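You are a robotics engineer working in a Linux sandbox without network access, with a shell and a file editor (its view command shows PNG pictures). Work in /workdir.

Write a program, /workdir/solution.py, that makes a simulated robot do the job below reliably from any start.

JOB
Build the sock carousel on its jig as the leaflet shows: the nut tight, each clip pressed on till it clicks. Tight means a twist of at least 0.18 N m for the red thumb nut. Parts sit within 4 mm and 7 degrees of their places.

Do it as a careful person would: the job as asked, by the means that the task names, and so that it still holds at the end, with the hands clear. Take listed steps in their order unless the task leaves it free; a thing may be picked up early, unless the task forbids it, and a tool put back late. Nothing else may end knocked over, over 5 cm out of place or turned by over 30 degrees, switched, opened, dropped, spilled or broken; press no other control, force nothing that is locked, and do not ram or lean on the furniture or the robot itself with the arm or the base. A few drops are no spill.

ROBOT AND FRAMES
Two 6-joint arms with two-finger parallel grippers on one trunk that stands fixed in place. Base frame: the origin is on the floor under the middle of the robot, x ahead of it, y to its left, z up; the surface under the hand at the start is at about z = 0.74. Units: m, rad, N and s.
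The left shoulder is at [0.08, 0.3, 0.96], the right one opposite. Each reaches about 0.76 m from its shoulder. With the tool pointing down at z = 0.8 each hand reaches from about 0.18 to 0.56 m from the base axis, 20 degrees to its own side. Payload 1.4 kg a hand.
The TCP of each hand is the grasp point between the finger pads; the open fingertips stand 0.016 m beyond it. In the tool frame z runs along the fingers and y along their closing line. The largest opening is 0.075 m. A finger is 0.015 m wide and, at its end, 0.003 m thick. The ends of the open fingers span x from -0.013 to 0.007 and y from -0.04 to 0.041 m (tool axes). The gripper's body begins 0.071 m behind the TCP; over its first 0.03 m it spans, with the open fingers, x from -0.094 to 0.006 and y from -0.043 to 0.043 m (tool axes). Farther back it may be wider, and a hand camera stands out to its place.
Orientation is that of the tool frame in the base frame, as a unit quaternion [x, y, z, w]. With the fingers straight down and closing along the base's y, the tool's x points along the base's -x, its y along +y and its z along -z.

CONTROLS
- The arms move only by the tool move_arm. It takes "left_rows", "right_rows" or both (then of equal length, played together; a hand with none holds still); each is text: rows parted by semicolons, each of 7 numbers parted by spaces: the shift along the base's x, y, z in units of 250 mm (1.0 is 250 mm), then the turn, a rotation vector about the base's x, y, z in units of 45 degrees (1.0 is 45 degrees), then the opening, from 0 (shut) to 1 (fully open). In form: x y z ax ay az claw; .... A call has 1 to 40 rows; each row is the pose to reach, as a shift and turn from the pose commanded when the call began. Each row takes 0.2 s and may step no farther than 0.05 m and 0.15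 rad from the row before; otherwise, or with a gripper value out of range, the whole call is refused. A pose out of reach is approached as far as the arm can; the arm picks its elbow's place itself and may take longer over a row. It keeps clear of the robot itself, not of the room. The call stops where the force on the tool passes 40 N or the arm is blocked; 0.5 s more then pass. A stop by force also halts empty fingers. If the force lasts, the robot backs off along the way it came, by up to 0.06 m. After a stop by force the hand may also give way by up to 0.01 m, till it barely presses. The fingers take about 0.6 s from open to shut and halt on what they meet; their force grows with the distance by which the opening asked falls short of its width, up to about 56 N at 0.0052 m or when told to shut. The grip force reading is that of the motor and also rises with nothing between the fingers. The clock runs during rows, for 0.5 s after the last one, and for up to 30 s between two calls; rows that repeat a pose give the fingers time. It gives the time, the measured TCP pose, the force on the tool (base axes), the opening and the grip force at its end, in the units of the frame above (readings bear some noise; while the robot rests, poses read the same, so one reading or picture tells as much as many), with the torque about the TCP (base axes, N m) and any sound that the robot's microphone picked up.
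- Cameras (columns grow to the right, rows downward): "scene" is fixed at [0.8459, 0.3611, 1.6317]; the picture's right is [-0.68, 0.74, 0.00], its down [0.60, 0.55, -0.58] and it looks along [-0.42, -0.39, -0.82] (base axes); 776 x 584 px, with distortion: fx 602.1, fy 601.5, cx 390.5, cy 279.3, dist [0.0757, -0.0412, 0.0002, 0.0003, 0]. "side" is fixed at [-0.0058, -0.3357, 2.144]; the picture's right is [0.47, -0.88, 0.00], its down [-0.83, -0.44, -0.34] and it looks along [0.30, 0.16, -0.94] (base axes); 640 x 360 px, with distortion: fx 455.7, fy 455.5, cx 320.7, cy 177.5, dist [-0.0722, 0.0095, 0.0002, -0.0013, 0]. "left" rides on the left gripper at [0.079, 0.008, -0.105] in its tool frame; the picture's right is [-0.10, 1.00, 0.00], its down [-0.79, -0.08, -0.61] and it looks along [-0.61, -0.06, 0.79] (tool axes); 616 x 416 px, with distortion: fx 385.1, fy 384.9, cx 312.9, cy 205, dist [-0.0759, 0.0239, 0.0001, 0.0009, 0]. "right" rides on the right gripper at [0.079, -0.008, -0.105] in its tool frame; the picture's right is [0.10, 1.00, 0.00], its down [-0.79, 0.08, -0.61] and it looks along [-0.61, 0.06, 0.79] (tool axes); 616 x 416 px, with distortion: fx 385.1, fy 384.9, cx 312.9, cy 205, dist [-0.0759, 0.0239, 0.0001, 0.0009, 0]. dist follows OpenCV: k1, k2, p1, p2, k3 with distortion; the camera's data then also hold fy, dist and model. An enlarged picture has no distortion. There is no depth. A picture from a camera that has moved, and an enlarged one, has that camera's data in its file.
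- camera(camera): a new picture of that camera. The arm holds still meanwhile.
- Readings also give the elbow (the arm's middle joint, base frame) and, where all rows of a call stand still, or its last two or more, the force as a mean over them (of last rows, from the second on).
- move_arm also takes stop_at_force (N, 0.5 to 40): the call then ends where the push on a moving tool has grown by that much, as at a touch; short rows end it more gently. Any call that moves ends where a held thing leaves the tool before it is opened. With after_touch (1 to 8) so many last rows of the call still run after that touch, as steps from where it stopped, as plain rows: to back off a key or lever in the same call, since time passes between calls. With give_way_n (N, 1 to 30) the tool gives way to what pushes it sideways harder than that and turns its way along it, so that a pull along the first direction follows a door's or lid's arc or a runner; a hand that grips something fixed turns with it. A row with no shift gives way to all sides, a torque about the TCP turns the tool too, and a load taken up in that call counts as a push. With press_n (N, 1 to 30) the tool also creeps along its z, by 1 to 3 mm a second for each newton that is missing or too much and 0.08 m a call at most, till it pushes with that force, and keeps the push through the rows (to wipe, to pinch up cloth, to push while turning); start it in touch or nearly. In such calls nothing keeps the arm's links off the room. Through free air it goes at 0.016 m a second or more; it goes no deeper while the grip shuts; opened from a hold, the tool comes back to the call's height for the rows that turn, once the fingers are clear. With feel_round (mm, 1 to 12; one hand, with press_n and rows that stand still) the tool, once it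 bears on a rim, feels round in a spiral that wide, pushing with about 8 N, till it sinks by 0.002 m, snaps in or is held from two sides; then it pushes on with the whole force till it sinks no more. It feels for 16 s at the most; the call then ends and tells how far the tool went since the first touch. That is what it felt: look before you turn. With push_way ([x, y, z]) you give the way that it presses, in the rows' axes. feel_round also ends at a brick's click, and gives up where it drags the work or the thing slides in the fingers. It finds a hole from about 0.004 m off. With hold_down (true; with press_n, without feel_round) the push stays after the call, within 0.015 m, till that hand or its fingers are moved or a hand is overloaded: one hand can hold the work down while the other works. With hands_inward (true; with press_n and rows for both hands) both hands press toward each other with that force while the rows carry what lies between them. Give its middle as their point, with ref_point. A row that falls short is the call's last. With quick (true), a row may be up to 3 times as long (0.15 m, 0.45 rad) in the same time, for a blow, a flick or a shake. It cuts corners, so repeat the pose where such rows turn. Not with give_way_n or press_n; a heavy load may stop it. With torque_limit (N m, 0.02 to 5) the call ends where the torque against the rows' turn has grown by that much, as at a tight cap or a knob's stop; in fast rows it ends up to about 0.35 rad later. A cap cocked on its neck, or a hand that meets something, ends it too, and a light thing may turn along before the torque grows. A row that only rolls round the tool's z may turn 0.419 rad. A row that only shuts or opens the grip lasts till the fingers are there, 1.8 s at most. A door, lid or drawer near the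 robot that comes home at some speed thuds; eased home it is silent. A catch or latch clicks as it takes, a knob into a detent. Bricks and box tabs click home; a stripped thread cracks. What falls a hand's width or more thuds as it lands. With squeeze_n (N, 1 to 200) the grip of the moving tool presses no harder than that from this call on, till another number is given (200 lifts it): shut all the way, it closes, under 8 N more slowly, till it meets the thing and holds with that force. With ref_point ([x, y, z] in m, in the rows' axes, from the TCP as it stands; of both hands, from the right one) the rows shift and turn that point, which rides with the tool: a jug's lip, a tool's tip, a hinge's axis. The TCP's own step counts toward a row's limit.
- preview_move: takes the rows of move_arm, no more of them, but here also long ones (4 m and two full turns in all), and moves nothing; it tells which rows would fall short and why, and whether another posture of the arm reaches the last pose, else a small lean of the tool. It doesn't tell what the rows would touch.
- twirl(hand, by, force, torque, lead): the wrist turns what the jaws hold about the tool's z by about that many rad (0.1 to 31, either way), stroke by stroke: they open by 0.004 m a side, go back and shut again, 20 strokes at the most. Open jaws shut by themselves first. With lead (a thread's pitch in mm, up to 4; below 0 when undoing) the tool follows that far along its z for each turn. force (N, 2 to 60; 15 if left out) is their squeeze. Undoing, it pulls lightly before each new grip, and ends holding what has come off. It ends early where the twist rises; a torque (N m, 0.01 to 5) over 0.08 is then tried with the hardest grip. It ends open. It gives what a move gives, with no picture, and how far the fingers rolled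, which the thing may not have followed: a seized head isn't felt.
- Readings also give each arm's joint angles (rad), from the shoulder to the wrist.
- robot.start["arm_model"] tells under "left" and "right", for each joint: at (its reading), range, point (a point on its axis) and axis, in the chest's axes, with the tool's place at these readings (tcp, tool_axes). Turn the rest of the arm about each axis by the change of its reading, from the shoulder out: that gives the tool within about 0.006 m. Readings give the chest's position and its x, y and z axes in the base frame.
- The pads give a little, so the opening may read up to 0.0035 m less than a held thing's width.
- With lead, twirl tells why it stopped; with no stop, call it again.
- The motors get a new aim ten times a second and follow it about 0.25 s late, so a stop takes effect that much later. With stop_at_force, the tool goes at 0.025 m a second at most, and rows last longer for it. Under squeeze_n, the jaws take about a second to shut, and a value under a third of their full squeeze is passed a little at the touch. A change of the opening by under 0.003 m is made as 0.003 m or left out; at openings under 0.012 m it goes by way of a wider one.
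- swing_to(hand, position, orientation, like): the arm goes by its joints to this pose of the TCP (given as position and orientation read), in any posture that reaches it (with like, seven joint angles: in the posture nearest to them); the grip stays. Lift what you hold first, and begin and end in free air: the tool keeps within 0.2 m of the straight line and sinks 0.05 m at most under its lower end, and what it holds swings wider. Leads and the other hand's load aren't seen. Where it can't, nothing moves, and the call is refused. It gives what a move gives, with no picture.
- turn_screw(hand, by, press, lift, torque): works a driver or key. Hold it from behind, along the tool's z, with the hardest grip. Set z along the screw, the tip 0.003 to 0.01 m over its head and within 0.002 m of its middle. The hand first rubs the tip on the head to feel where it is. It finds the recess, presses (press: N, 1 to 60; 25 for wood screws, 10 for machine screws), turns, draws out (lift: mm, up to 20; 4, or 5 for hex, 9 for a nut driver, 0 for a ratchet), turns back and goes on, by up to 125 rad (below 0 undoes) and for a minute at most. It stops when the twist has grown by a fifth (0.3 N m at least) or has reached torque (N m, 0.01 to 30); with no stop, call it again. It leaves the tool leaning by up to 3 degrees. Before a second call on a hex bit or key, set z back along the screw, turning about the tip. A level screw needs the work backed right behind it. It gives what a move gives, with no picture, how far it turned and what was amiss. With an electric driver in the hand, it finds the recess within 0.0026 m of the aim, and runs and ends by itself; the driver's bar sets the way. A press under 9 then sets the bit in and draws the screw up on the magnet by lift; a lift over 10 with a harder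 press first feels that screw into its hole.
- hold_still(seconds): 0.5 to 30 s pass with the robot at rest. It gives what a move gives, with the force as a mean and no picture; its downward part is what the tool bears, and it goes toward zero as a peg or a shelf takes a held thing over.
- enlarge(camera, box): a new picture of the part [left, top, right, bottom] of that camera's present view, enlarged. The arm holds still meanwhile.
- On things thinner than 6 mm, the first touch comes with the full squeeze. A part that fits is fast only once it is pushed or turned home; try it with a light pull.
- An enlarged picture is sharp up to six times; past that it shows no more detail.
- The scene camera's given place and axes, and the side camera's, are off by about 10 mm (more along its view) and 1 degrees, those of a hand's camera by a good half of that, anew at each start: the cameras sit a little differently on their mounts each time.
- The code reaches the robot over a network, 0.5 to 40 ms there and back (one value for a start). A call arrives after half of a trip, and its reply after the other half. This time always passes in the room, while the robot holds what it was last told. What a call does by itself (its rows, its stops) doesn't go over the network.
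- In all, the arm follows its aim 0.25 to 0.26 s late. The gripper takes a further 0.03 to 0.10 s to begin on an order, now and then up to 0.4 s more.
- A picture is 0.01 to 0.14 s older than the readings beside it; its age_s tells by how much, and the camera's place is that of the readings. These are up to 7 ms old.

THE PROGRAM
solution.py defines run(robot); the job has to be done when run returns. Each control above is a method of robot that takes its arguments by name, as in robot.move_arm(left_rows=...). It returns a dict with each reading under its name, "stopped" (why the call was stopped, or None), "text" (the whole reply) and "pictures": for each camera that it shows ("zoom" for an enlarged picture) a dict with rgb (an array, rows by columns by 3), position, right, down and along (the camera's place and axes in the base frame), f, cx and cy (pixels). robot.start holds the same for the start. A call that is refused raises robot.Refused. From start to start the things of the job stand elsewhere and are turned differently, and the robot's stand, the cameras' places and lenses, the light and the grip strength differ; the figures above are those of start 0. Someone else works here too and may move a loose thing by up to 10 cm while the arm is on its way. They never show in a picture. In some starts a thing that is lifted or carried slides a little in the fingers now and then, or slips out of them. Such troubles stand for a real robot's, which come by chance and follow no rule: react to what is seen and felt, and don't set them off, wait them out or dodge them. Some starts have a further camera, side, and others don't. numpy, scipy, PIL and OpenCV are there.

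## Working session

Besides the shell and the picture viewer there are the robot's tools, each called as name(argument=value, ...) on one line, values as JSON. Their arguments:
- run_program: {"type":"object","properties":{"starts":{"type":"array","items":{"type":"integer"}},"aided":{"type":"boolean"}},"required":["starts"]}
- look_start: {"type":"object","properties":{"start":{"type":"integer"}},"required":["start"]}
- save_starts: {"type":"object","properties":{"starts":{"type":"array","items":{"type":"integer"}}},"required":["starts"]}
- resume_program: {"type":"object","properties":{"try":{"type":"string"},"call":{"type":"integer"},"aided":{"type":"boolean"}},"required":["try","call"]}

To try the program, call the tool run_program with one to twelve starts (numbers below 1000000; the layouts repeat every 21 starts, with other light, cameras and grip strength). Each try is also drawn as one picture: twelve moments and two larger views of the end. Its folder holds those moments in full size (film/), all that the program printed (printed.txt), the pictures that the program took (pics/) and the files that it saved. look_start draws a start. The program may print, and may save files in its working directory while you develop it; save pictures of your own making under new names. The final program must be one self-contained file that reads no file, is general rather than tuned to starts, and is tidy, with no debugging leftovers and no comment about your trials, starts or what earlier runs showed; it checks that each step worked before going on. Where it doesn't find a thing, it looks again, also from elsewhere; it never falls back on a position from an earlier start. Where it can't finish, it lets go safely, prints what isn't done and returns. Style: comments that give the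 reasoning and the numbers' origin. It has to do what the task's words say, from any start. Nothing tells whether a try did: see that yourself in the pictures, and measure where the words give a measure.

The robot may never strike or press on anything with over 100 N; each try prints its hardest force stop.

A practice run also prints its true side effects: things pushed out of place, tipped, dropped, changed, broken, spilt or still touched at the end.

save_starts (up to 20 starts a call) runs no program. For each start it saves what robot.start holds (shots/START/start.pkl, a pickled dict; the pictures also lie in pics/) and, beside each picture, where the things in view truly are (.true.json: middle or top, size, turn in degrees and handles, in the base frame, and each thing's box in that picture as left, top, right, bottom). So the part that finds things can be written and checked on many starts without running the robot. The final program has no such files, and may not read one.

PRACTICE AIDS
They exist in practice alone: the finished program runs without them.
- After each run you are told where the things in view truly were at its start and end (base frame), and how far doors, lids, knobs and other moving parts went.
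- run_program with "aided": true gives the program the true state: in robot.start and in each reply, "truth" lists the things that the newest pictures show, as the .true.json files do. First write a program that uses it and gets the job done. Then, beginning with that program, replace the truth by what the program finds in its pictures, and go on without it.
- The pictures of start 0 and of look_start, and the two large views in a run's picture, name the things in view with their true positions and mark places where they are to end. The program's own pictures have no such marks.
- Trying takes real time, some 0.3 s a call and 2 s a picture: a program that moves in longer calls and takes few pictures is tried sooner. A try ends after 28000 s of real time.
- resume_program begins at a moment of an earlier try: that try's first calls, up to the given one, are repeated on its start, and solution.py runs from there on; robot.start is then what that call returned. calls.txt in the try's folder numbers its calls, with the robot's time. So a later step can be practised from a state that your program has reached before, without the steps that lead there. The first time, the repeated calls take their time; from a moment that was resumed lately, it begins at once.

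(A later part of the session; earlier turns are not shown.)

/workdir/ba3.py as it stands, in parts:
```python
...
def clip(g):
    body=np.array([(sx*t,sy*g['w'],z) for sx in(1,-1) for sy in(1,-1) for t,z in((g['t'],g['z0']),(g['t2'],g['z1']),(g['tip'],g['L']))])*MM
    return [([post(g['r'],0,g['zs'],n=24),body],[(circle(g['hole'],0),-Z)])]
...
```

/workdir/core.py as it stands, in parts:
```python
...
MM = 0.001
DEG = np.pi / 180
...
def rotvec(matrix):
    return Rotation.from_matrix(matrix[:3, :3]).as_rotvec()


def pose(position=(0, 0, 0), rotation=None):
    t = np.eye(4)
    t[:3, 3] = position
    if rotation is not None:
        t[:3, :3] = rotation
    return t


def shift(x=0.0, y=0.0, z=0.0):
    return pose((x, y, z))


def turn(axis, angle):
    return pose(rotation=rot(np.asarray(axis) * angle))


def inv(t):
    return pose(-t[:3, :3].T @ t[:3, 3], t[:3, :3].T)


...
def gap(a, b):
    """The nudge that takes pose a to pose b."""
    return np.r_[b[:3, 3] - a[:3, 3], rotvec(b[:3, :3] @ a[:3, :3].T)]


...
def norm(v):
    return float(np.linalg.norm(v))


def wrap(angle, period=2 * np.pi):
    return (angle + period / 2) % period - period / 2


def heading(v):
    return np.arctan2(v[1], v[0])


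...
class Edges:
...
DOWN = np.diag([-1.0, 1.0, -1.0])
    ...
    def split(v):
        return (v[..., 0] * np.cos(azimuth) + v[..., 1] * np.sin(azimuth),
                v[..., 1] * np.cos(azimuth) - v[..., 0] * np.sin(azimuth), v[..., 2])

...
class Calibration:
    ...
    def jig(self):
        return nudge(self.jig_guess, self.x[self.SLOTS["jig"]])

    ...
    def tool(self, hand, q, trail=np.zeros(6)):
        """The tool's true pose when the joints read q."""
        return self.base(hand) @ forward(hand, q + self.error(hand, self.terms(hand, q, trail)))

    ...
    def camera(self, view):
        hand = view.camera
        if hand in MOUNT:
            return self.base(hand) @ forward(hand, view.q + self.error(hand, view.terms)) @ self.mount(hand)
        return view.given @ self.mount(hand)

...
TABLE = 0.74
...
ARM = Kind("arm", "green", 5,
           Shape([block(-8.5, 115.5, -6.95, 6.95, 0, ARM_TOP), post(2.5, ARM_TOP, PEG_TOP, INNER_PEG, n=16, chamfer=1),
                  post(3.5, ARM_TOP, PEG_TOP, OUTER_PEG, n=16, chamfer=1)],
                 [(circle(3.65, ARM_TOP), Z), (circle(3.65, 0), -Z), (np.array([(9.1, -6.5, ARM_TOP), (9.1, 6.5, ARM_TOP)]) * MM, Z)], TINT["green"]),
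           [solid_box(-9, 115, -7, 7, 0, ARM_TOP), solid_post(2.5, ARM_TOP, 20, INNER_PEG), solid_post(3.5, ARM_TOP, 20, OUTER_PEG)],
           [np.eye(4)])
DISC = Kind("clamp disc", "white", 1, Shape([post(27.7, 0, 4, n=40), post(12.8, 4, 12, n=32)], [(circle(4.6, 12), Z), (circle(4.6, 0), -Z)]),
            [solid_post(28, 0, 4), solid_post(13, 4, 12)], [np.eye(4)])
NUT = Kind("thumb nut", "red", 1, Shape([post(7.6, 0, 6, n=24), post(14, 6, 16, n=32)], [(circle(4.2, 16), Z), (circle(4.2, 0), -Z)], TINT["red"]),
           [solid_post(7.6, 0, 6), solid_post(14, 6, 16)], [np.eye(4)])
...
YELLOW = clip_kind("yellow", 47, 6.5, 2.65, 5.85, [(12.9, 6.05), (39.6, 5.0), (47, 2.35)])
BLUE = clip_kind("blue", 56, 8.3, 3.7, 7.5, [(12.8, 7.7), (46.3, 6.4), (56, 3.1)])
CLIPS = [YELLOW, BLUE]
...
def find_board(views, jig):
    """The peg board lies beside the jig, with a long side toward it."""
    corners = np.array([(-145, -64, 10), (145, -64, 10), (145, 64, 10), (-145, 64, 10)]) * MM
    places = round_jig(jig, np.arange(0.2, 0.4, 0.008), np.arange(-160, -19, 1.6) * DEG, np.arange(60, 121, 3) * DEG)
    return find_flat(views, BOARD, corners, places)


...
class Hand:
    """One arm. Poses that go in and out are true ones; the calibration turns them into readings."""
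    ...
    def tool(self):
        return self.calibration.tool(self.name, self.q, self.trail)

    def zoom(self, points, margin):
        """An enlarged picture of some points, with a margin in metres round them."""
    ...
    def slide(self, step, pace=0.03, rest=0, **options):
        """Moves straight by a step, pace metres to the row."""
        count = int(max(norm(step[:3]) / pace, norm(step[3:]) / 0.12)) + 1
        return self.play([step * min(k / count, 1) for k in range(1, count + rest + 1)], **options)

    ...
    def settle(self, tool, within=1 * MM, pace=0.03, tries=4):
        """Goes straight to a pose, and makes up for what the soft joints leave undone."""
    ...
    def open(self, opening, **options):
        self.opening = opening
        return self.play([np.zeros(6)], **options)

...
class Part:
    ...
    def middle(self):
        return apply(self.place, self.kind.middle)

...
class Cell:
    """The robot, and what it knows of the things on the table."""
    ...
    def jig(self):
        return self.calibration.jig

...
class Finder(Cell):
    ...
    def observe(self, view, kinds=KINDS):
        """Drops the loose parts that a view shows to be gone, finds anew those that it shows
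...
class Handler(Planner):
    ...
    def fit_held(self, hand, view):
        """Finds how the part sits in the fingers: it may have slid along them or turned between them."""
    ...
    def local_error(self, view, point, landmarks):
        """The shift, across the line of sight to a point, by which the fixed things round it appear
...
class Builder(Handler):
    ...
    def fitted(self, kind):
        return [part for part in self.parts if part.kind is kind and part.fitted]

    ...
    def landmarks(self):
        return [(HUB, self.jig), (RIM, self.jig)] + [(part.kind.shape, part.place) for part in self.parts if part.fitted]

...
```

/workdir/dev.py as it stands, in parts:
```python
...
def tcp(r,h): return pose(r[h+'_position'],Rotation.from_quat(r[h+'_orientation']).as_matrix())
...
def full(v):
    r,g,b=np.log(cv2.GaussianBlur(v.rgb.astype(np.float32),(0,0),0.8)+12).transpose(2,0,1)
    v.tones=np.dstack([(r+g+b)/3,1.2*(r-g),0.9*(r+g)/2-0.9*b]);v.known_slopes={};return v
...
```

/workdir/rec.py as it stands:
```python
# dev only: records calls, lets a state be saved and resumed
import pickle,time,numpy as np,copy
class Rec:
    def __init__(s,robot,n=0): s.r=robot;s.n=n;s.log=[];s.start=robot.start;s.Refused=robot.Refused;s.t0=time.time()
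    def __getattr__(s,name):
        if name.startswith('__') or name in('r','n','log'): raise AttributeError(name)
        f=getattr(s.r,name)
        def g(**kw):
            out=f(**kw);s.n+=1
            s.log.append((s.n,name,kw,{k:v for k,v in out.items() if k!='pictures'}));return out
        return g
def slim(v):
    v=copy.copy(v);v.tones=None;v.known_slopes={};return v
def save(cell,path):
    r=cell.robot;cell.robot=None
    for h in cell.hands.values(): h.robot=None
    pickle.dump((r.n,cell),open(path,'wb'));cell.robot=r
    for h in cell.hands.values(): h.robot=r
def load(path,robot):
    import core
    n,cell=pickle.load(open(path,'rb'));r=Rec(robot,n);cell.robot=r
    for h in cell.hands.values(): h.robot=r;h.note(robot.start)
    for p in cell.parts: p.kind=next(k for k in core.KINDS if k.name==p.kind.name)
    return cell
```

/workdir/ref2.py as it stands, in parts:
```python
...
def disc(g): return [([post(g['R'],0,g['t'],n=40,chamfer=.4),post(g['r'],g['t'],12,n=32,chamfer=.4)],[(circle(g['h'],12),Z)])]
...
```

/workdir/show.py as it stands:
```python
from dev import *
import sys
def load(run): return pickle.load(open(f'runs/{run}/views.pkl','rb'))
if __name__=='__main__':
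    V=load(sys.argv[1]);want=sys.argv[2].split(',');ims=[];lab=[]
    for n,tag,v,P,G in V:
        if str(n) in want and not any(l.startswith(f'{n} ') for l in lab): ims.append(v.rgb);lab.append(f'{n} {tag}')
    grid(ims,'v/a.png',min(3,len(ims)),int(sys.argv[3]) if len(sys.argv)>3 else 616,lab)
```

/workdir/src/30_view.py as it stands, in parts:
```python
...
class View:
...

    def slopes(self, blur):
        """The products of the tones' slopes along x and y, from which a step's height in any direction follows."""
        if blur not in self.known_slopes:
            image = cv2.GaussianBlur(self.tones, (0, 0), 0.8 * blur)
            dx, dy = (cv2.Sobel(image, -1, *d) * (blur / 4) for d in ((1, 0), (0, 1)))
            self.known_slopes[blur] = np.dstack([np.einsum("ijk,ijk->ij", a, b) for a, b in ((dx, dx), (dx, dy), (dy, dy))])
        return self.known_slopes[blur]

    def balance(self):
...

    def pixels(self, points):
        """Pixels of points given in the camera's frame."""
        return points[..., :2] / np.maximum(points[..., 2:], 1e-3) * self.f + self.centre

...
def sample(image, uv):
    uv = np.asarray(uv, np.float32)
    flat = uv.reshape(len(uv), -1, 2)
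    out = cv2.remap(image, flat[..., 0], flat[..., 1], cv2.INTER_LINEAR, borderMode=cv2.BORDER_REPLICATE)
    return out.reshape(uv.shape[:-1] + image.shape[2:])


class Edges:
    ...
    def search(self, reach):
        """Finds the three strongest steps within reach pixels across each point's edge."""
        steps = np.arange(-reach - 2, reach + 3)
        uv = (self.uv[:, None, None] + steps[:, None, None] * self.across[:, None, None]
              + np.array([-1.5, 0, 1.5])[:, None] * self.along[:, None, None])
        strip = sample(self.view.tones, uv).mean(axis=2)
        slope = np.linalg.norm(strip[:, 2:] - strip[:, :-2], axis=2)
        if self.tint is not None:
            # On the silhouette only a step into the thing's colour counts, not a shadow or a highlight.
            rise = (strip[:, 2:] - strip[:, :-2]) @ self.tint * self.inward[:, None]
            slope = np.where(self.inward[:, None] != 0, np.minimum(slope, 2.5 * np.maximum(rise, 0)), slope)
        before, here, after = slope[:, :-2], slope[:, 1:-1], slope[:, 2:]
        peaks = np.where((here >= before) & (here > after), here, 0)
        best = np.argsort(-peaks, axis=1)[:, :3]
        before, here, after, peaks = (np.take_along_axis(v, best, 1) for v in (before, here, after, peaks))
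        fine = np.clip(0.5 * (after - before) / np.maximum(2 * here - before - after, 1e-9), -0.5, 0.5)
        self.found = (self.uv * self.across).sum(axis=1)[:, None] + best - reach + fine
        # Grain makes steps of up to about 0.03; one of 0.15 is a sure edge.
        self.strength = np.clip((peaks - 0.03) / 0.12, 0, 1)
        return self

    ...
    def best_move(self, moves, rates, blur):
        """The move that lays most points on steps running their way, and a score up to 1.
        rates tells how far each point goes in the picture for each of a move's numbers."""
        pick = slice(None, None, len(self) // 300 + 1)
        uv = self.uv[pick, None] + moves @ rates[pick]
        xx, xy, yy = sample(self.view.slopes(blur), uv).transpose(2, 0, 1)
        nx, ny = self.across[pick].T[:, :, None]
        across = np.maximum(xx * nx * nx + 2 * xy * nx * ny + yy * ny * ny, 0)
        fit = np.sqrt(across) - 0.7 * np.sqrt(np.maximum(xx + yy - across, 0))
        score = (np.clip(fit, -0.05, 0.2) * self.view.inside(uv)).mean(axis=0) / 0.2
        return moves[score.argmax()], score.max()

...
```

View /workdir/v/a.png

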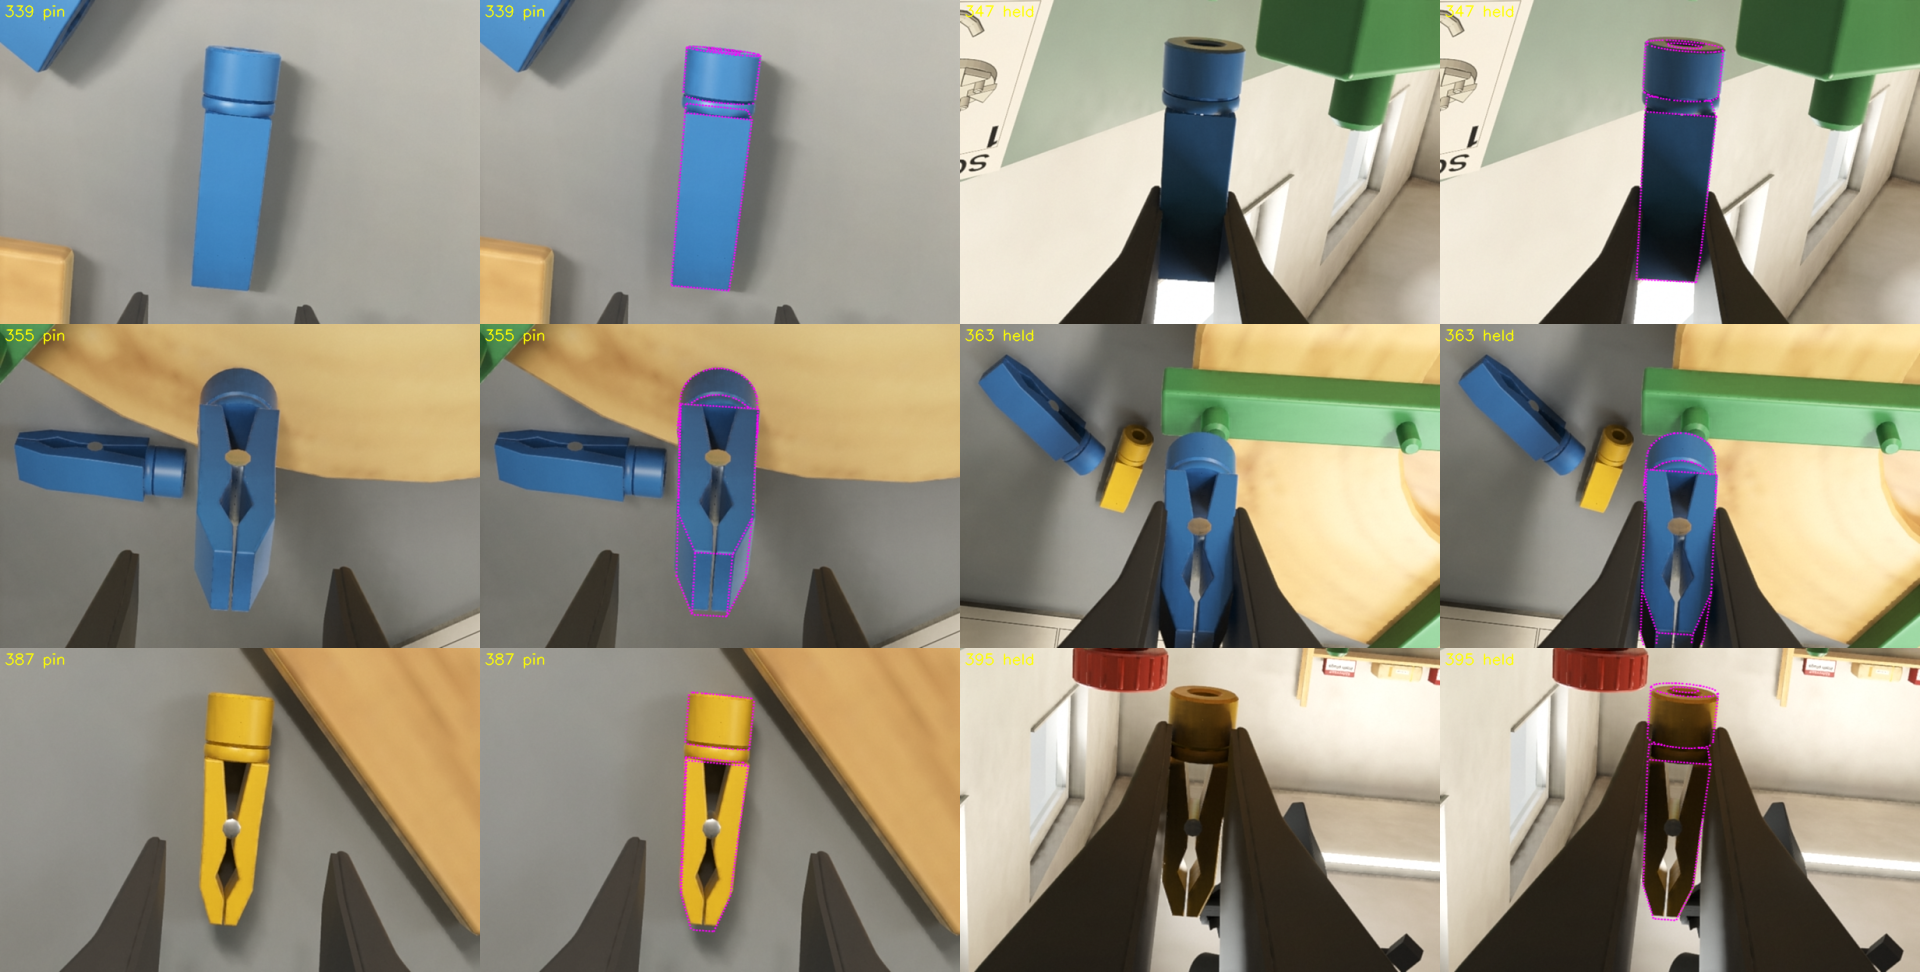

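```bash
cd /workdir; df -h . | tail -1; du -sh runs; free -m; python - <<'E'
import re
def sub(f,a,b,n=1):
    s=open('src/'+f).read();assert s.count(a)>=1,(f,a);open('src/'+f,'w').write(s.replace(a,b) if n==0 else s.replace(a,b,n))
# ---- signed lattice search
sub('30_view.py','''    def slopes(self, blur):
        """The products of the tones' slopes along x and y, from which a step's height in any direction follows."""
        if blur not in self.known_slopes:
            image = cv2.GaussianBlur(self.tones, (0, 0), 0.8 * blur)
            dx, dy = (cv2.Sobel(image, -1, *d) * (blur / 4) for d in ((1, 0), (0, 1)))
            self.known_slopes[blur] = np.dstack([np.einsum("ijk,ijk->ij", a, b) for a, b in ((dx, dx), (dx, dy), (dy, dy))])
        return self.known_slopes[blur]
''','''    def slopes(self, blur):
        """The tones' slopes along x and y, and their products, from which a step's height in any direction follows."""
        if blur not in self.known_slopes:
            image = cv2.GaussianBlur(self.tones, (0, 0), 0.8 * blur)
            dx, dy = (cv2.Sobel(image, -1, *d) * (blur / 4) for d in ((1, 0), (0, 1)))
            self.known_slopes = {blur: (dx, dy, np.dstack([np.einsum("ijk,ijk->ij", a, b) for a, b in ((dx, dx), (dx, dy), (dy, dy))]))}
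        return self.known_slopes[blur]
''')
sub('30_view.py','''        xx, xy, yy = sample(self.view.slopes(blur), uv).transpose(2, 0, 1)
''','''        dx, dy, products = self.view.slopes(blur)
        xx, xy, yy = sample(products, uv).transpose(2, 0, 1)
''')
sub('30_view.py','''        score = (np.clip(fit, -0.05, 0.2)''','''        if self.tint is not None:
            inward, tint = self.inward[pick, None], self.tint.astype(np.float32)
            rise = (sample(dx @ tint, uv) * nx + sample(dy @ tint, uv) * ny) * inward
            fit = np.where(inward != 0, np.minimum(fit, 2.5 * rise), fit)
        score = (np.clip(fit, -0.05, 0.2)''')
sub('30_view.py','''    def pixels(self, points):''','''    def reaches(self, point, widths):
        """Search widths given in mm at a point, as pixels."""
        scale = self.f / norm(point - self.pose[:3, 3])
        return [max(3, int(width * MM * scale)) for width in widths]

    def pixels(self, points):''')
E
grep -n "schedule\|scale" src/*.py | grep -v "^src/30"; python - <<'E'
import pickle
L=pickle.load(open('/workdir/runs/020_start2/log.pkl','rb'))
for l in L:
    if 'heard' in l[3]: print(l[3]['heard'], [k for k in l[3]])
E
ls runs/015_start2/pics | head; du -sh runs/015_start2/*
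```

```text
/dev/vda        252G  2.5G   79G   4% /
903M	runs
               total        used        free      shared  buff/cache   available
Mem:            3984         335        3604          13         264        3648
Swap:              0           0           0
src/40_arm.py:110:    load, a slack that the load takes up, a slack that trails the last motion, and a scale error."""
src/75_parts.py:49:    def fit_part(self, views, kind, guess, spread, schedule, without=()):
src/75_parts.py:60:            x, _, _ = fit_edges(targets, spread, schedule[:2], spacing=3.0)
src/75_parts.py:63:            schedule = schedule[1:]
src/75_parts.py:64:        x, _, scores = fit_edges(targets, spread, schedule, spacing=3.0)
src/75_parts.py:89:        scale = view.f / norm(spot - view.pose[:3, 3])
src/75_parts.py:90:        schedule = [max(3, int(mm * MM * scale)) for mm in (4, 2.5, 1.2)] + [3]
src/75_parts.py:95:                fits.append(self.fit_part([view], kind, guess, self.resting_spread(kind, guess), schedule, without))
src/75_parts.py:108:            scale = view.f / norm(spot - view.pose[:3, 3])
src/75_parts.py:109:            if view.rays(centres[k])[2] > -0.4 or not self.on_table(spot) or stats[k, 4] < 1.1 * length * width * scale ** 2:
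src/85_handle.py:17:        scale = view.f / norm(part.middle - view.pose[:3, 3])
src/85_handle.py:18:        schedule = [max(3, int(mm * MM * scale)) for mm in (3, 2, 1, 0.6)]
src/85_handle.py:29:            fits.append(self.fit_part([view], kind, guess, self.resting_spread(kind, guess, 3), schedule, [part]))
src/85_handle.py:67:        schedule = [max(3, int(mm * MM * view.f / 0.14)) for mm in (2, 1, 0.6)]
src/85_handle.py:81:                                       [1.5 * MM, 0.7 * MM, 1.5 * MM, 1.5 * DEG, 3 * DEG, 1.5 * DEG, 4 * MM], schedule, 4.0)
snap ['stopped', 'text', 'time', 'left_position', 'left_orientation', 'left_wrist_force', 'left_torque', 'left_grip_width', 'left_gripper_force', 'left_joint angles', 'left_elbow', 'right_position', 'right_orientation', 'right_wrist_force', 'right_torque', 'right_grip_width', 'right_gripper_force', 'right_joint angles', 'right_elbow', "right joints allow a turn about the tool's z of", 'chest position', 'chest axes', 'heard']
098_left.json
098_left.png
099_zoom.json
099_zoom.png
110_zoom.json
110_zoom.png
117_left.json
117_left.png
119_left.json
119_left.png
7.7M	runs/015_start2/arms.pkl
8.0K	runs/015_start2/calls.txt
7.7M	runs/015_start2/disc.pkl
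2.8M	runs/015_start2/film
1.2M	runs/015_start2/film.png
276K	runs/015_start2/log.pkl
7.7M	runs/015_start2/nut.pkl
9.5M	runs/015_start2/pics
0	runs/015_start2/printed.txt
1.6M	runs/015_start2/sheet0.png
1.8M	runs/015_start2/sheet1.png
1.3M	runs/015_start2/sheet2.png
4.0K	runs/015_start2/solution.py
8.0K	runs/015_start2/trace.txt
19M	runs/015_start2/views.pkl
```

```bash
cd /workdir; cat > det.py <<'E'
from dev import *
import time,sys
T=pickle.load(open('alltruth.pkl','rb'))
def lengthwise(part): return heading(part.place[:3, 2 if part.kind in CLIPS else 0])
def compare(c,s):
    out=[];used=[]
    for t in T[s]:
        k={'car':ARM,'cla':DISC,'red':NUT,'yel':YELLOW,'blu':BLUE}[t['name'][:3]];P=[p for p in c.parts if p.kind is k]
        p=min(P,key=lambda p:norm(p.middle-t['centre']),default=None)
        if p is None or norm(p.middle-t['centre'])>.02: out.append(f"MISSING {t['name'][:3]} {t['centre']}");continue
        used.append(p);d=(p.middle-t['centre'])*1e3;o=f"{t['name'][0]}({d[0]:.0f},{d[1]:.0f},{d[2]:.0f})"
        if not k.round: o+=f"{wrap(lengthwise(p)-t['yaw']*DEG)/DEG:.0f}"
        if k in CLIPS: o+=f"/{np.degrees(np.arccos(p.place[2,2])):.0f}{'s' if abs(p.place[2,1])>.7 else ''}:{t['tilt']}"
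        out.append(o)
    print(s,*out,'EXTRA',[(p.kind.name,p.middle.round(2)) for p in c.parts if p not in used])
if __name__=='__main__':
  Cell.trace=lambda *a:None
  for s in(1,2,3,13,18):
    VS,log=pickle.load(open(f'runs/006_start{s}/log.pkl','rb'));c=pickle.load(open(f'runs/006_start{s}/state.pkl','rb'))[1];c.__class__=Builder;c.table=None
    for t,v,_ in VS: full(v).pose=c.calibration.camera(v)
    b0,sb0=find_board([v for t,v,_ in VS if t!='cal'],c.jig[:3,3])
    c.board,sb=find_board([v for t,v,_ in VS if t=='fix']+[v for t,v,_ in VS if t=='cal'][::2],c.jig[:3,3]);c.table=pose((*c.jig[:2,3],TABLE),c.board[:3,:3])
    print(sb0,sb,gap(b0,c.board)/([MM]*3+[DEG]*3))
    t0=time.time()
    for t,v,_ in VS:
        if t=='sur': c.observe(v)
    print(time.time()-t0,len(VS));compare(c,s)
E
OMP_NUM_THREADS=1 python det.py; python - <<'E'
import pickle,sys
sys.path.insert(0,'/workdir')
import core
for f in('arms','disc','nut','tight'): print(f,pickle.load(open(f'/workdir/{f}.pkl','rb'))[0])
E
```

```text
0.7021321235212765 0.6891310749768302 [-1.11   2.221  0.     0.     0.    -0.214]
3.516526937484741 27
1 c(-6,6,-0)178 c(2,2,-1)-1 c(-2,3,1)0 c(2,4,-1)0 c(0,0,-1)0 c(0,2,1) r(1,3,-0) y(1,-1,0)0/93:93 y(2,-2,0)1/93:93 y(3,-1,2)1/91:93 y(-1,-3,-1)-1/93:93 y(0,-3,-0)-1/93:93 b(8,-1,-4)-1/91:93 b(6,-4,-1)0/93:93 b(-0,-3,-3)1/94:93 b(2,-1,-1)0/93:93 EXTRA [('blue clip', array([0.63, 0.2 , 0.76]))]
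0.8981565250708904 0.6328527086625713 [-1.95   3.04   0.     0.     0.     0.236]
3.724217653274536 32
2 c(-0,2,0)-0 c(3,4,-1)-1 c(2,5,-0)-0 c(-0,7,-0)-0 c(3,5,1)-1 c(0,3,1) r(5,4,-0) y(-1,-3,2)91/98s:91 y(-1,0,-0)-179/93:93 y(-1,-1,-0)0/93:93 y(-1,-2,2)-20/90:93 y(-3,-1,5)-2/84:93 b(-2,-3,0)0/94:93 b(-3,-2,-1)-0/93:93 b(-1,-1,-1)0/93:93 b(-1,-2,-1)0/93:93 EXTRA [('blue clip', array([ 0.49, -0.11,  0.75]))]
0.913103475343504 0.6993544760835478 [-0.064  2.735  0.     0.     0.     0.106]
3.9629833698272705 30
3 c(-3,3,-1)1 c(-2,1,-0)1 c(-5,6,-1)0 c(0,5,1)-0 c(-3,5,1)1 c(-2,3,0) r(-2,4,-0) y(0,1,1)1/93:93 y(1,1,0)1/93:93 y(2,-4,-1)-88/91s:91 y(2,0,-0)-0/93:93 y(-1,-0,3)3/95:93 b(1,-0,-1)1/93:93 b(1,-0,1)-0/92:93 b(2,-4,-4)-1/91:93 b(-1,0,-1)0/93:93 EXTRA [('blue clip', array([ 0.56, -0.08,  0.75]))]
0.8431121973318844 0.6260815503036858 [-0.372  3.572  0.     0.     0.     0.148]
4.862455129623413 32
13 c(3,2,-1)0 c(2,2,-0)0 c(1,3,-1)-1 c(1,-0,-1)0 c(1,2,-0)0 c(2,1,0) r(-1,-0,-0) y(0,-4,1)1/91:93 y(5,-4,-7)53/93:113 y(2,-3,1)1/96:93 y(0,-4,-0)-1/91:93 y(2,-6,0)-178/93:93 b(2,-4,-4)-21/96:112 b(1,-1,-3)1/98:93 b(4,-2,3)-90/91s:91 b(2,-3,0)0/92:93 EXTRA [('blue clip', array([ 0.19, -0.24,  0.75]))]
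0.778431790546855 0.7807704095639336 [-0.335  4.453  0.     0.     0.    -0.232]
4.181116819381714 32
18 c(4,1,-1)0 c(1,-1,-0)-0 c(7,6,-0)180 c(3,6,-1)-1 c(5,3,0)-0 c(-1,-0,0) r(-1,3,0) y(-0,-1,-0)-1/93:93 y(2,-1,3)-2/91:93 y(0,-3,2)1/89:93 y(-1,-2,1)179/91:93 y(1,-1,3)-1/91:93 b(1,-2,-3)-0/95:93 b(0,1,-1)-0/93:93 b(-1,-1,-1)0/93:93 b(5,-8,-12)2/99:93 EXTRA [('blue clip', array([ 0.23, -0.47,  0.75]))]
arms 193
disc 213
nut 240
tight 336
```

```bash
cd /workdir; cat > solution.py <<'E'
import sys,os
os.environ['OMP_NUM_THREADS']='1'
sys.path.insert(0,'/workdir')
from dev import *
def act(c):
    c.__class__=Builder;c.last_seen=c.jig[:3,3]
    for h in c.hands.values(): h.any_view.rgb=h.any_view.tones=None
    c.check_arms(c.fitted(ARM))
    c.fit_nut();c.trace('step',None,'y');c.fit_clip(YELLOW);c.trace('step',None,'y');c.fit_clip(YELLOW);c.trace('step',None,'b');c.fit_clip(BLUE)
def run(robot):
    Hand.heard=''
    dev_run(robot,'/workdir/disc.pkl',act)
E
```

```text
(no output)
```

resume_program(try="015_start2", call=213)

```text
start 2: the program ran to its end; ended at 339 s after 44 calls; force stops 0; side effects: hk carousel nut is still touched; picture: runs/021_start2/film.png
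truly, at the start (base frame, m): carousel arm middle [0.364, 0.24, 0.75], turned 120.0 degrees; carousel arm middle [0.477, 0.269, 0.75], turned 130.0 degrees; carousel arm middle [0.332, 0.343, 0.75], turned -161.0 degrees; carousel arm middle [0.223, 0.476, 0.75], turned 22.0 degrees; carousel arm middle [0.417, 0.485, 0.75], turned 81.0 degrees; clamp disc middle [0.335, 0.455, 0.746], turned -21.0 degrees; red thumb nut middle [0.636, 0.311, 0.748], turned 156.0 degrees; yellow sock clip middle [0.434, -0.331, 0.747], turned -133.0 degrees; yellow sock clip middle [0.178, -0.096, 0.746], turned 103.0 degrees; yellow sock clip middle [0.504, -0.066, 0.746], turned 2.0 degrees; yellow sock clip middle [0.478, -0.247, 0.758], turned -16.0 degrees; yellow sock clip middle [0.327, -0.152, 0.746], turned 2.0 degrees; blue sock clip middle [0.382, -0.259, 0.76], turned -76.0 degrees; blue sock clip middle [0.316, -0.355, 0.748], turned -64.0 degrees; blue sock clip middle [0.178, -0.334, 0.748], turned 47.0 degrees; blue sock clip middle [0.526, -0.149, 0.748], turned -86.0 degrees
truly, at the end (base frame, m): carousel arm middle [0.435, 0.053, 0.834], turned 1.0 degrees; carousel arm middle [0.385, 0.123, 0.833], turned 70.0 degrees; carousel arm middle [0.3, 0.096, 0.831], turned 144.0 degrees; carousel arm middle [0.302, 0.006, 0.831], turned -141.0 degrees; carousel arm middle [0.383, -0.019, 0.833], turned -71.0 degrees; clamp disc middle [0.358, 0.053, 0.845], turned -29.0 degrees; red thumb nut middle [0.356, 0.053, 0.863], turned 151.0 degrees; yellow sock clip middle [0.434, -0.331, 0.747], turned -133.0 degrees; yellow sock clip middle [0.178, -0.096, 0.746], turned 103.0 degrees; yellow sock clip middle [0.504, -0.066, 0.746], turned 2.0 degrees; yellow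 sock clip middle [0.478, -0.247, 0.758], turned -16.0 degrees; yellow sock clip middle [0.327, -0.152, 0.746], turned 2.0 degrees; blue sock clip middle [0.382, -0.259, 0.76], turned -76.0 degrees; blue sock clip middle [0.316, -0.355, 0.748], turned -64.0 degrees; blue sock clip middle [0.178, -0.334, 0.748], turned 47.0 degrees; blue sock clip middle [0.526, -0.149, 0.748], turned -86.0 degrees
CRASH Trouble('the thumb nut slipped out of the fingers')
[5, 1, 0, 0, 0] 257 calls, wall 97 cpu 4 []
```

```bash
cd /workdir; cat runs/021_start2/trace.txt | cut -c1-220; python show.py 021_start2 arm,target,held,pin
```

```text
215 target 0.72 168 [ 0.8  0.9 -0.1] [0.1 0.2]
215 arm 0.403 0.912 [-1.2 -0.7  0.2]
217 target 0.65 208 [-0.1  1.6 -0.9] [0.1 0.1]
217 arm 0.394 0.922 [ 0.3 -0.7 -0.6]
219 target 0.82 182 [ 0.7 -0.4 -0.1] [0.1 0.1]
219 arm 0.381 0.897 [-0.1  1.6 -0.7]
224 target 0.84 176 [0.4 0.2 0.1] [0.1 0.2]
224 arm 0.418 0.883 [-1.1  0.8 -1. ]
226 target 0.74 183 [0.3 0.1 0. ] [0.1 0.1]
226 arm 0.385 0.876 [ 0.6  0.3 -0.7]
226 plan thumb nut False 0.082 left -30 [-4.4  1.2 23. ] 0.044 [641.  314.7 747.6] [500. 400. 740.]
230 seen [0, 0, 1, 5, 5]
231 pin [0.6] 1.0 1.0
235 take [-2.8  0.1 -0.2 -3.3  4.5 -1.7] 0.026 59.3 [-1.3  0.8  0. ]
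238 held 0.68 0.68 [-0.7  0.5 -0.2  0.2 -0.1  0.5] 26.3
241 set [ 2.1  1.1  0.1  0.1 -0.8  0.1] -3.5 [-0.4 -1.3  4. ]
243 plan thumb nut True 0.0 left 0 [ 0.  -0.5 22. ] 0.044 [500. 400. 748.] [364.6  50.3 853. ]
245 seen [0, 0, 1, 5, 5]
246 pin [0.6] 1.0 0.986
250 take [-0.5  0.3 -0.5 -0.   3.1  7.2] 0.025 58.5 [-1.2  0.   0. ]
254 held 0.29 0.59 [-1.3  0.5 -0.9  0.3  4.4 -0. ] 24.9
254 target 0.36 593 [ 0.9 -0.6  0.3] [0. 0.]
257   ! stopped in row 14 (left hand): the held thing left the tool; the commanded pose is now the measured one None
Traceback (most recent call last):
  File "/workdir/dev.py", line 76, in dev_run
    action(c) if action else c.build()
    ~~~~~~^^^
  File "solution.py", line 9, in act
    c.fit_nut();c.trace('step',None,'y');c.fit_clip(YELLOW);c.trace('step',None,'y');c.fit_clip(YELLOW);c.trace('step',None,'b');c.fit_clip(BLUE)
    ~~~~~~~~~^^
  File "/workdir/core.py", line 2157, in fit_nut
    self.roll(hand, shift(z=5 * MM) @ tool, 0, start)
    ~~~~~~~~~^^^^^^^^^^^^^^^^^^^^^^^^^^^^^^^^^^^^^^^^
  File "/workdir/core.py", line 2140, in roll
    return hand.trace_path([self.about_stud(tool, start + s * (end - start), -s * sink) for s in shares], **options)
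           ~~~~~~~~~~~~~~~^^^^^^^^^^^^^^^^^^^^^^^^^^^^^^^^^^^^^^^^^^^^^^^^^^^^^^^^^^^^^^^^^^^^^^^^^^^^^^^^^^^^^^^^^^
  File "/workdir/core.py", line 1036, in trace_path
    return self.play([gap(reads[0], read) for read in reads[1:]], **options)
           ~~~~~~~~~^^^^^^^^^^^^^^^^^^^^^^^^^^^^^^^^^^^^^^^^^^^^^^^^^^^^^^^^
  File "/workdir/core.py", line 980, in play
    raise Trouble(f"the {self.held.kind.name} slipped out of the fingers")
core.Trouble: the thumb nut slipped out of the fingers
```

View /workdir/v/a.png

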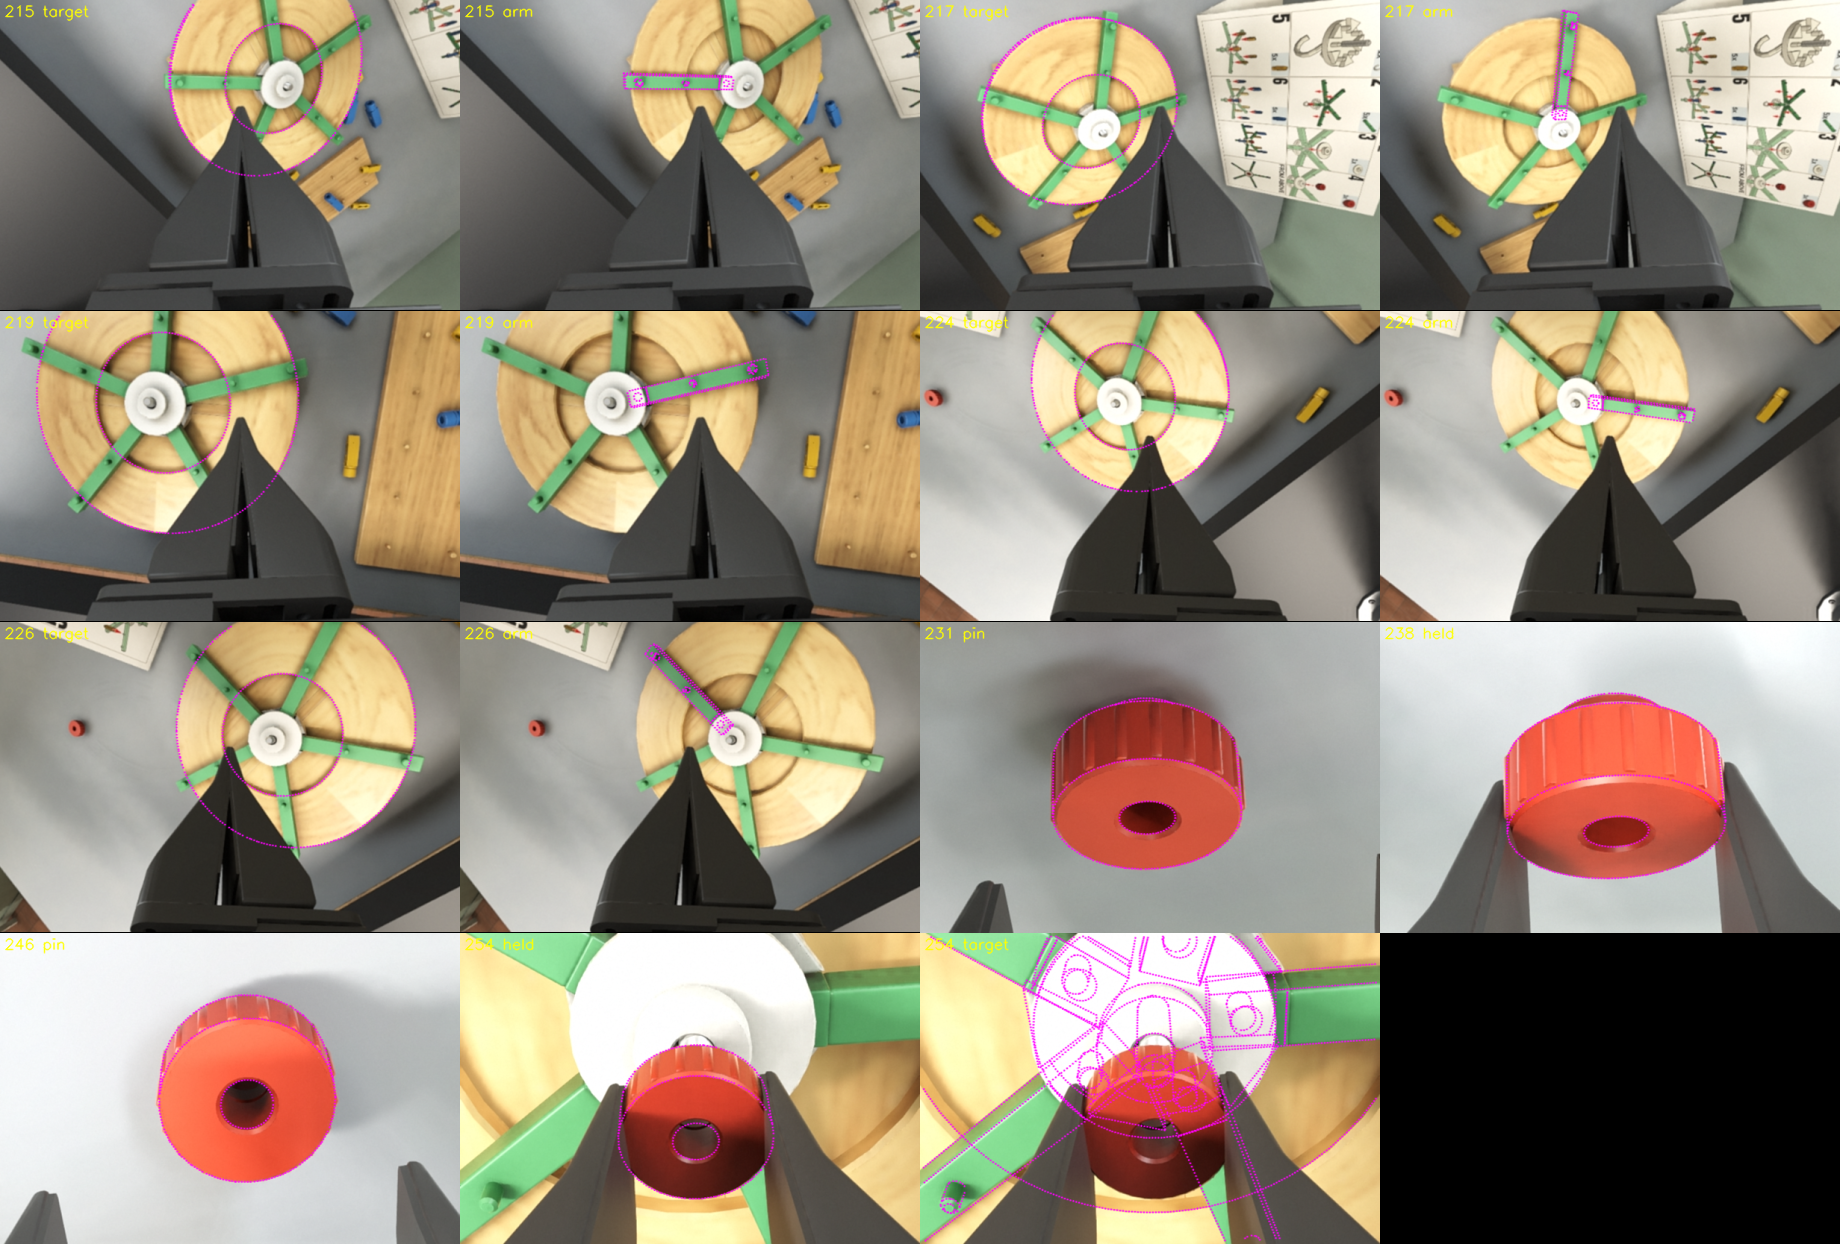

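```bash
cd /workdir; python - <<'E'
from dev import *
import rec
for n,name,kw,o in rec.stream('runs/021_start2/log.pkl'):
    if n>=251 and name=='move_arm': print(n,np.array(o['left_position'])*1e3,o['left_wrist_force'],o['left_torque'],o['left_grip_width'],len(kw['left_rows'].split(';')),kw['left_rows'].split(';')[-1],o['stopped'])
E
ls runs/021_start2/film
```

```text
251 [496.9 405.3 798.4] [0.4, -0.7, -0.9] [0.02, -0.03, 0.01] 0.0249 3  0.000000 0.000000 0.160000 0.000000 0.000000 0.000000 0.000000 None
252 [363.2  44.2 893.7] [2.4, -2.3, -0.2] [0.02, -0.01, -0.03] 0.0249 11  -0.540807 -1.437785 0.381557 -0.051948 -0.038513 0.002609 0.000000 None
253 [361.1  45.5 886.8] [2.5, -2.8, -0.4] [0.06, 0.01, 0.02] 0.0249 2  -0.009449 0.002134 -0.035299 -0.005396 -0.002888 0.005275 0.000000 None
255 [361.9  49.8 877. ] [0.6, -1.7, 3.0] [0.14, 0.05, 0.03] 0.0249 5  0.006901 0.010720 -0.063193 -0.105342 -0.007694 -0.003258 0.000000 None
256 [361.5  51.8 878.3] [-0.7, 0.1, -1.5] [0.0, -0.04, 0.04] 0.0249 1 0.000000 0.000000 0.043703 0.000000 0.000000 0.000000 0.000000 None
257 [373.6  38.8 882.3] [-0.5, -0.2, -0.5] [0.03, -0.01, -0.03] 0.0 23  0.011384 -0.015663 -0.005842 -0.115031 -0.013689 3.633257 0.000000 stopped in row 14 (left hand): the held thing left the tool; the commanded pose is now the measured one
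00_126s.png
01_142s.png
02_150s.png
03_166s.png
04_187s.png
05_197s.png
06_220s.png
07_232s.png
08_261s.png
09_290s.png
10_306s.png
11_339s.png
```

View /workdir/runs/021_start2/film.png

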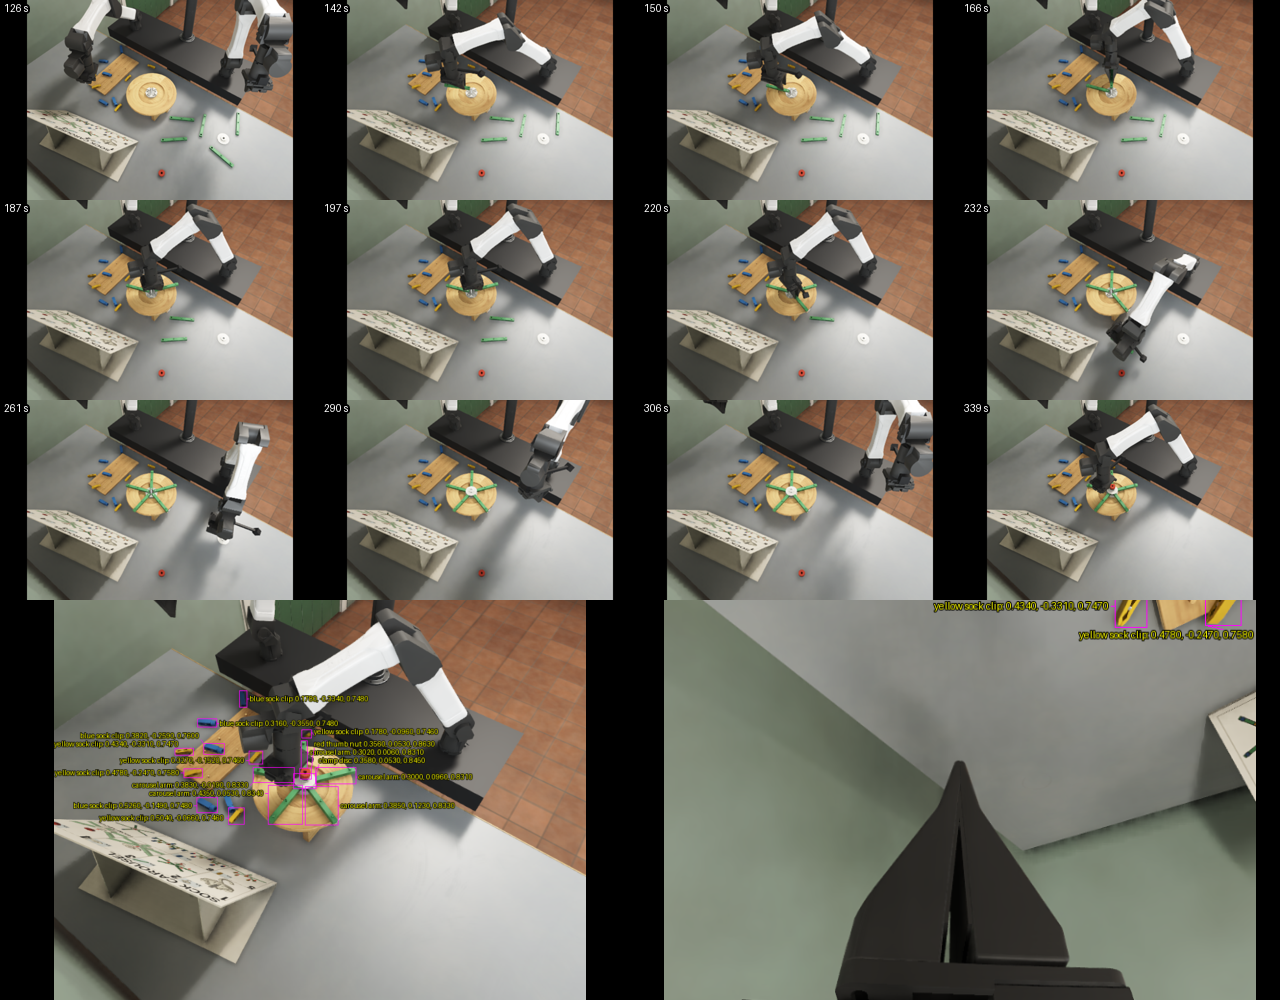

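```bash
cd /workdir; python - <<'E'
from dev import *
import rec
for n,name,kw,o in rec.stream('runs/021_start2/log.pkl'):
    if n in(256,257):
        R=np.array([[float(x) for x in r.split()] for r in kw['left_rows'].split(';')]);print(R[::2,:6]*[250,250,250,45,45,45]);print(o['text']);print(rotvec(tcp(o,'left')@inv(pose(rotation=DOWN)))/DEG)
E
```

```text
[[ 0.     0.    10.926  0.     0.     0.   ]]
time: 335.4
left_position: [0.3615, 0.0518, 0.8783]
left_orientation: [0.693, 0.72, -0.01, 0.038]
left_wrist_force: [-0.7, 0.1, -1.5]
left_torque: [0.0, -0.04, 0.04]
left_grip_width: 0.0249
left_gripper_force: 58.9
left_joint angles: [0.759, 0.553, 0.0, 1.511, 1.0, 1.552, -0.771]
left_elbow: [0.1752, 0.191, 1.1849]
right_position: [0.2504, -0.4333, 1.0503]
right_orientation: [0.291, 0.942, -0.05, 0.161]
right_wrist_force: [0.2, -0.2, -0.1]
right_torque: [-0.03, 0.02, -0.01]
right_grip_width: 0.0
right_gripper_force: 43.0
right_joint angles: [-0.611, -0.253, 0.0, 1.758, 1.299, 1.566, -0.012]
right_elbow: [0.0221, -0.273, 1.216]
left joints allow a turn about the tool's z of: [1.222, -2.967]
chest position: [-0.0, -0.0, 0.96]
chest axes: [[1.0, 0.0, 0.0], [0.0, 1.0, 0.0], [0.0, 0.0, 1.0]]
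[ -1.266  -4.812 -87.762]
[[ -0.085  -0.001  -0.4    -0.113  -0.051   7.297]
 [ -0.337  -0.588  -0.673  -0.556  -0.076  21.561]
 [ -0.396  -1.192  -0.953  -0.993  -0.112  35.818]
 [ -0.251  -1.782  -1.155  -1.441  -0.164  50.065]
 [  0.071  -2.308  -1.275  -1.902  -0.228  64.303]
 [  0.557  -2.745  -1.392  -2.368  -0.297  78.531]
 [  1.153  -3.048  -1.571  -2.829  -0.369  92.749]
 [  1.827  -3.205  -1.695  -3.302  -0.446 106.959]
 [  2.528  -3.202  -1.753  -3.786  -0.526 121.162]
 [  3.001  -3.262  -1.726  -4.264  -0.567 135.332]
 [  2.976  -3.635  -1.623  -4.72   -0.589 149.416]
 [  2.846  -3.916  -1.46   -5.176  -0.616 163.497]]
time: 338.9
left_position: [0.3736, 0.0388, 0.8823]
left_orientation: [-0.037, 0.996, -0.002, 0.079]
left_wrist_force: [-0.5, -0.2, -0.5]
left_torque: [0.03, -0.01, -0.03]
left_grip_width: 0.0
left_gripper_force: 45.4
left_joint angles: [0.663, 0.578, 0.0, 1.45, 0.99, 1.669, 0.731]
left_elbow: [0.1888, 0.1992, 1.181]
right_position: [0.2503, -0.4333, 1.0502]
right_orientation: [0.29, 0.942, -0.049, 0.16]
right_wrist_force: [0.6, 0.1, -0.4]
right_torque: [0.01, 0.0, 0.01]
right_grip_width: 0.0
right_gripper_force: 42.9
right_joint angles: [-0.611, -0.253, 0.0, 1.758, 1.299, 1.567, -0.012]
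right_elbow: [0.0219, -0.2739, 1.2159]
left joints allow a turn about the tool's z of: [2.967, -1.222]
chest position: [-0.0, -0.0, 0.96]
chest axes: [[1.0, 0.0, 0.0], [0.0, 1.0, 0.0], [0.0, 0.0, 1.0]]
stopped in row 14 (left hand): the held thing left the tool; the commanded pose is now the measured one
[-0.23  -9.066  4.246]
```

View /workdir/runs/021_start2/film/11_339s.png

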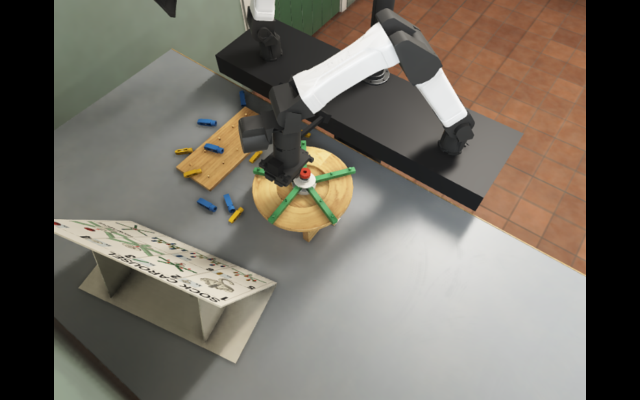

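```bash
cd /workdir; cat > solution.py <<'E'
import sys,os
os.environ['OMP_NUM_THREADS']='1'
sys.path.insert(0,'/workdir')
from dev import *
def act(c):
    c.__class__=Builder;pl=c.cur;h=pl.hand;goal=pl.goal
    def st(tag): c.trace(tag,None,gap(goal,h.tool@h.grip)/([MM]*3+[DEG]*3),h.force,h.torque*100,round(h.width/MM,1))
    def pic(): c.trace('pic',h.zoom(np.array([goal[:3,3]]),35*MM),[])
    c.stud=pose(goal[:3,3]);tool=goal@inv(h.grip)
    c.roll(h,shift(z=.008)@tool,0,115*DEG);tool=c.about_stud(tool,115*DEG)
    h.settle(shift(z=.008)@tool);st('over');v=h.zoom(np.array([goal[:3,3]]),35*MM);c.fit_held(h,v);e,_=c.local_error(v,goal[:3,3],c.landmarks()[::-1])
    goal=pose(e)@goal@turn(Z,115*DEG);tool=goal@inv(h.grip)
    for d in (5,4,3,2,1,0):
        h.settle(shift(d*MM,0,.008)@tool,.7*MM);h.slide(lift(-.013),.005,rest=1);st(f'tap{d}');pic();z=h.tool[2,3]
        h.slide(lift(.013),.005,rest=1);st('up');pic()
        if h.tool[2,3]-z<.005:
            h.slide(lift(-.013),.005,rest=1);st('down');break
def run(robot):
    Hand.heard=''
    dev_run(robot,'/workdir/nut.pkl',act)
E
```

```text
(no output)
```

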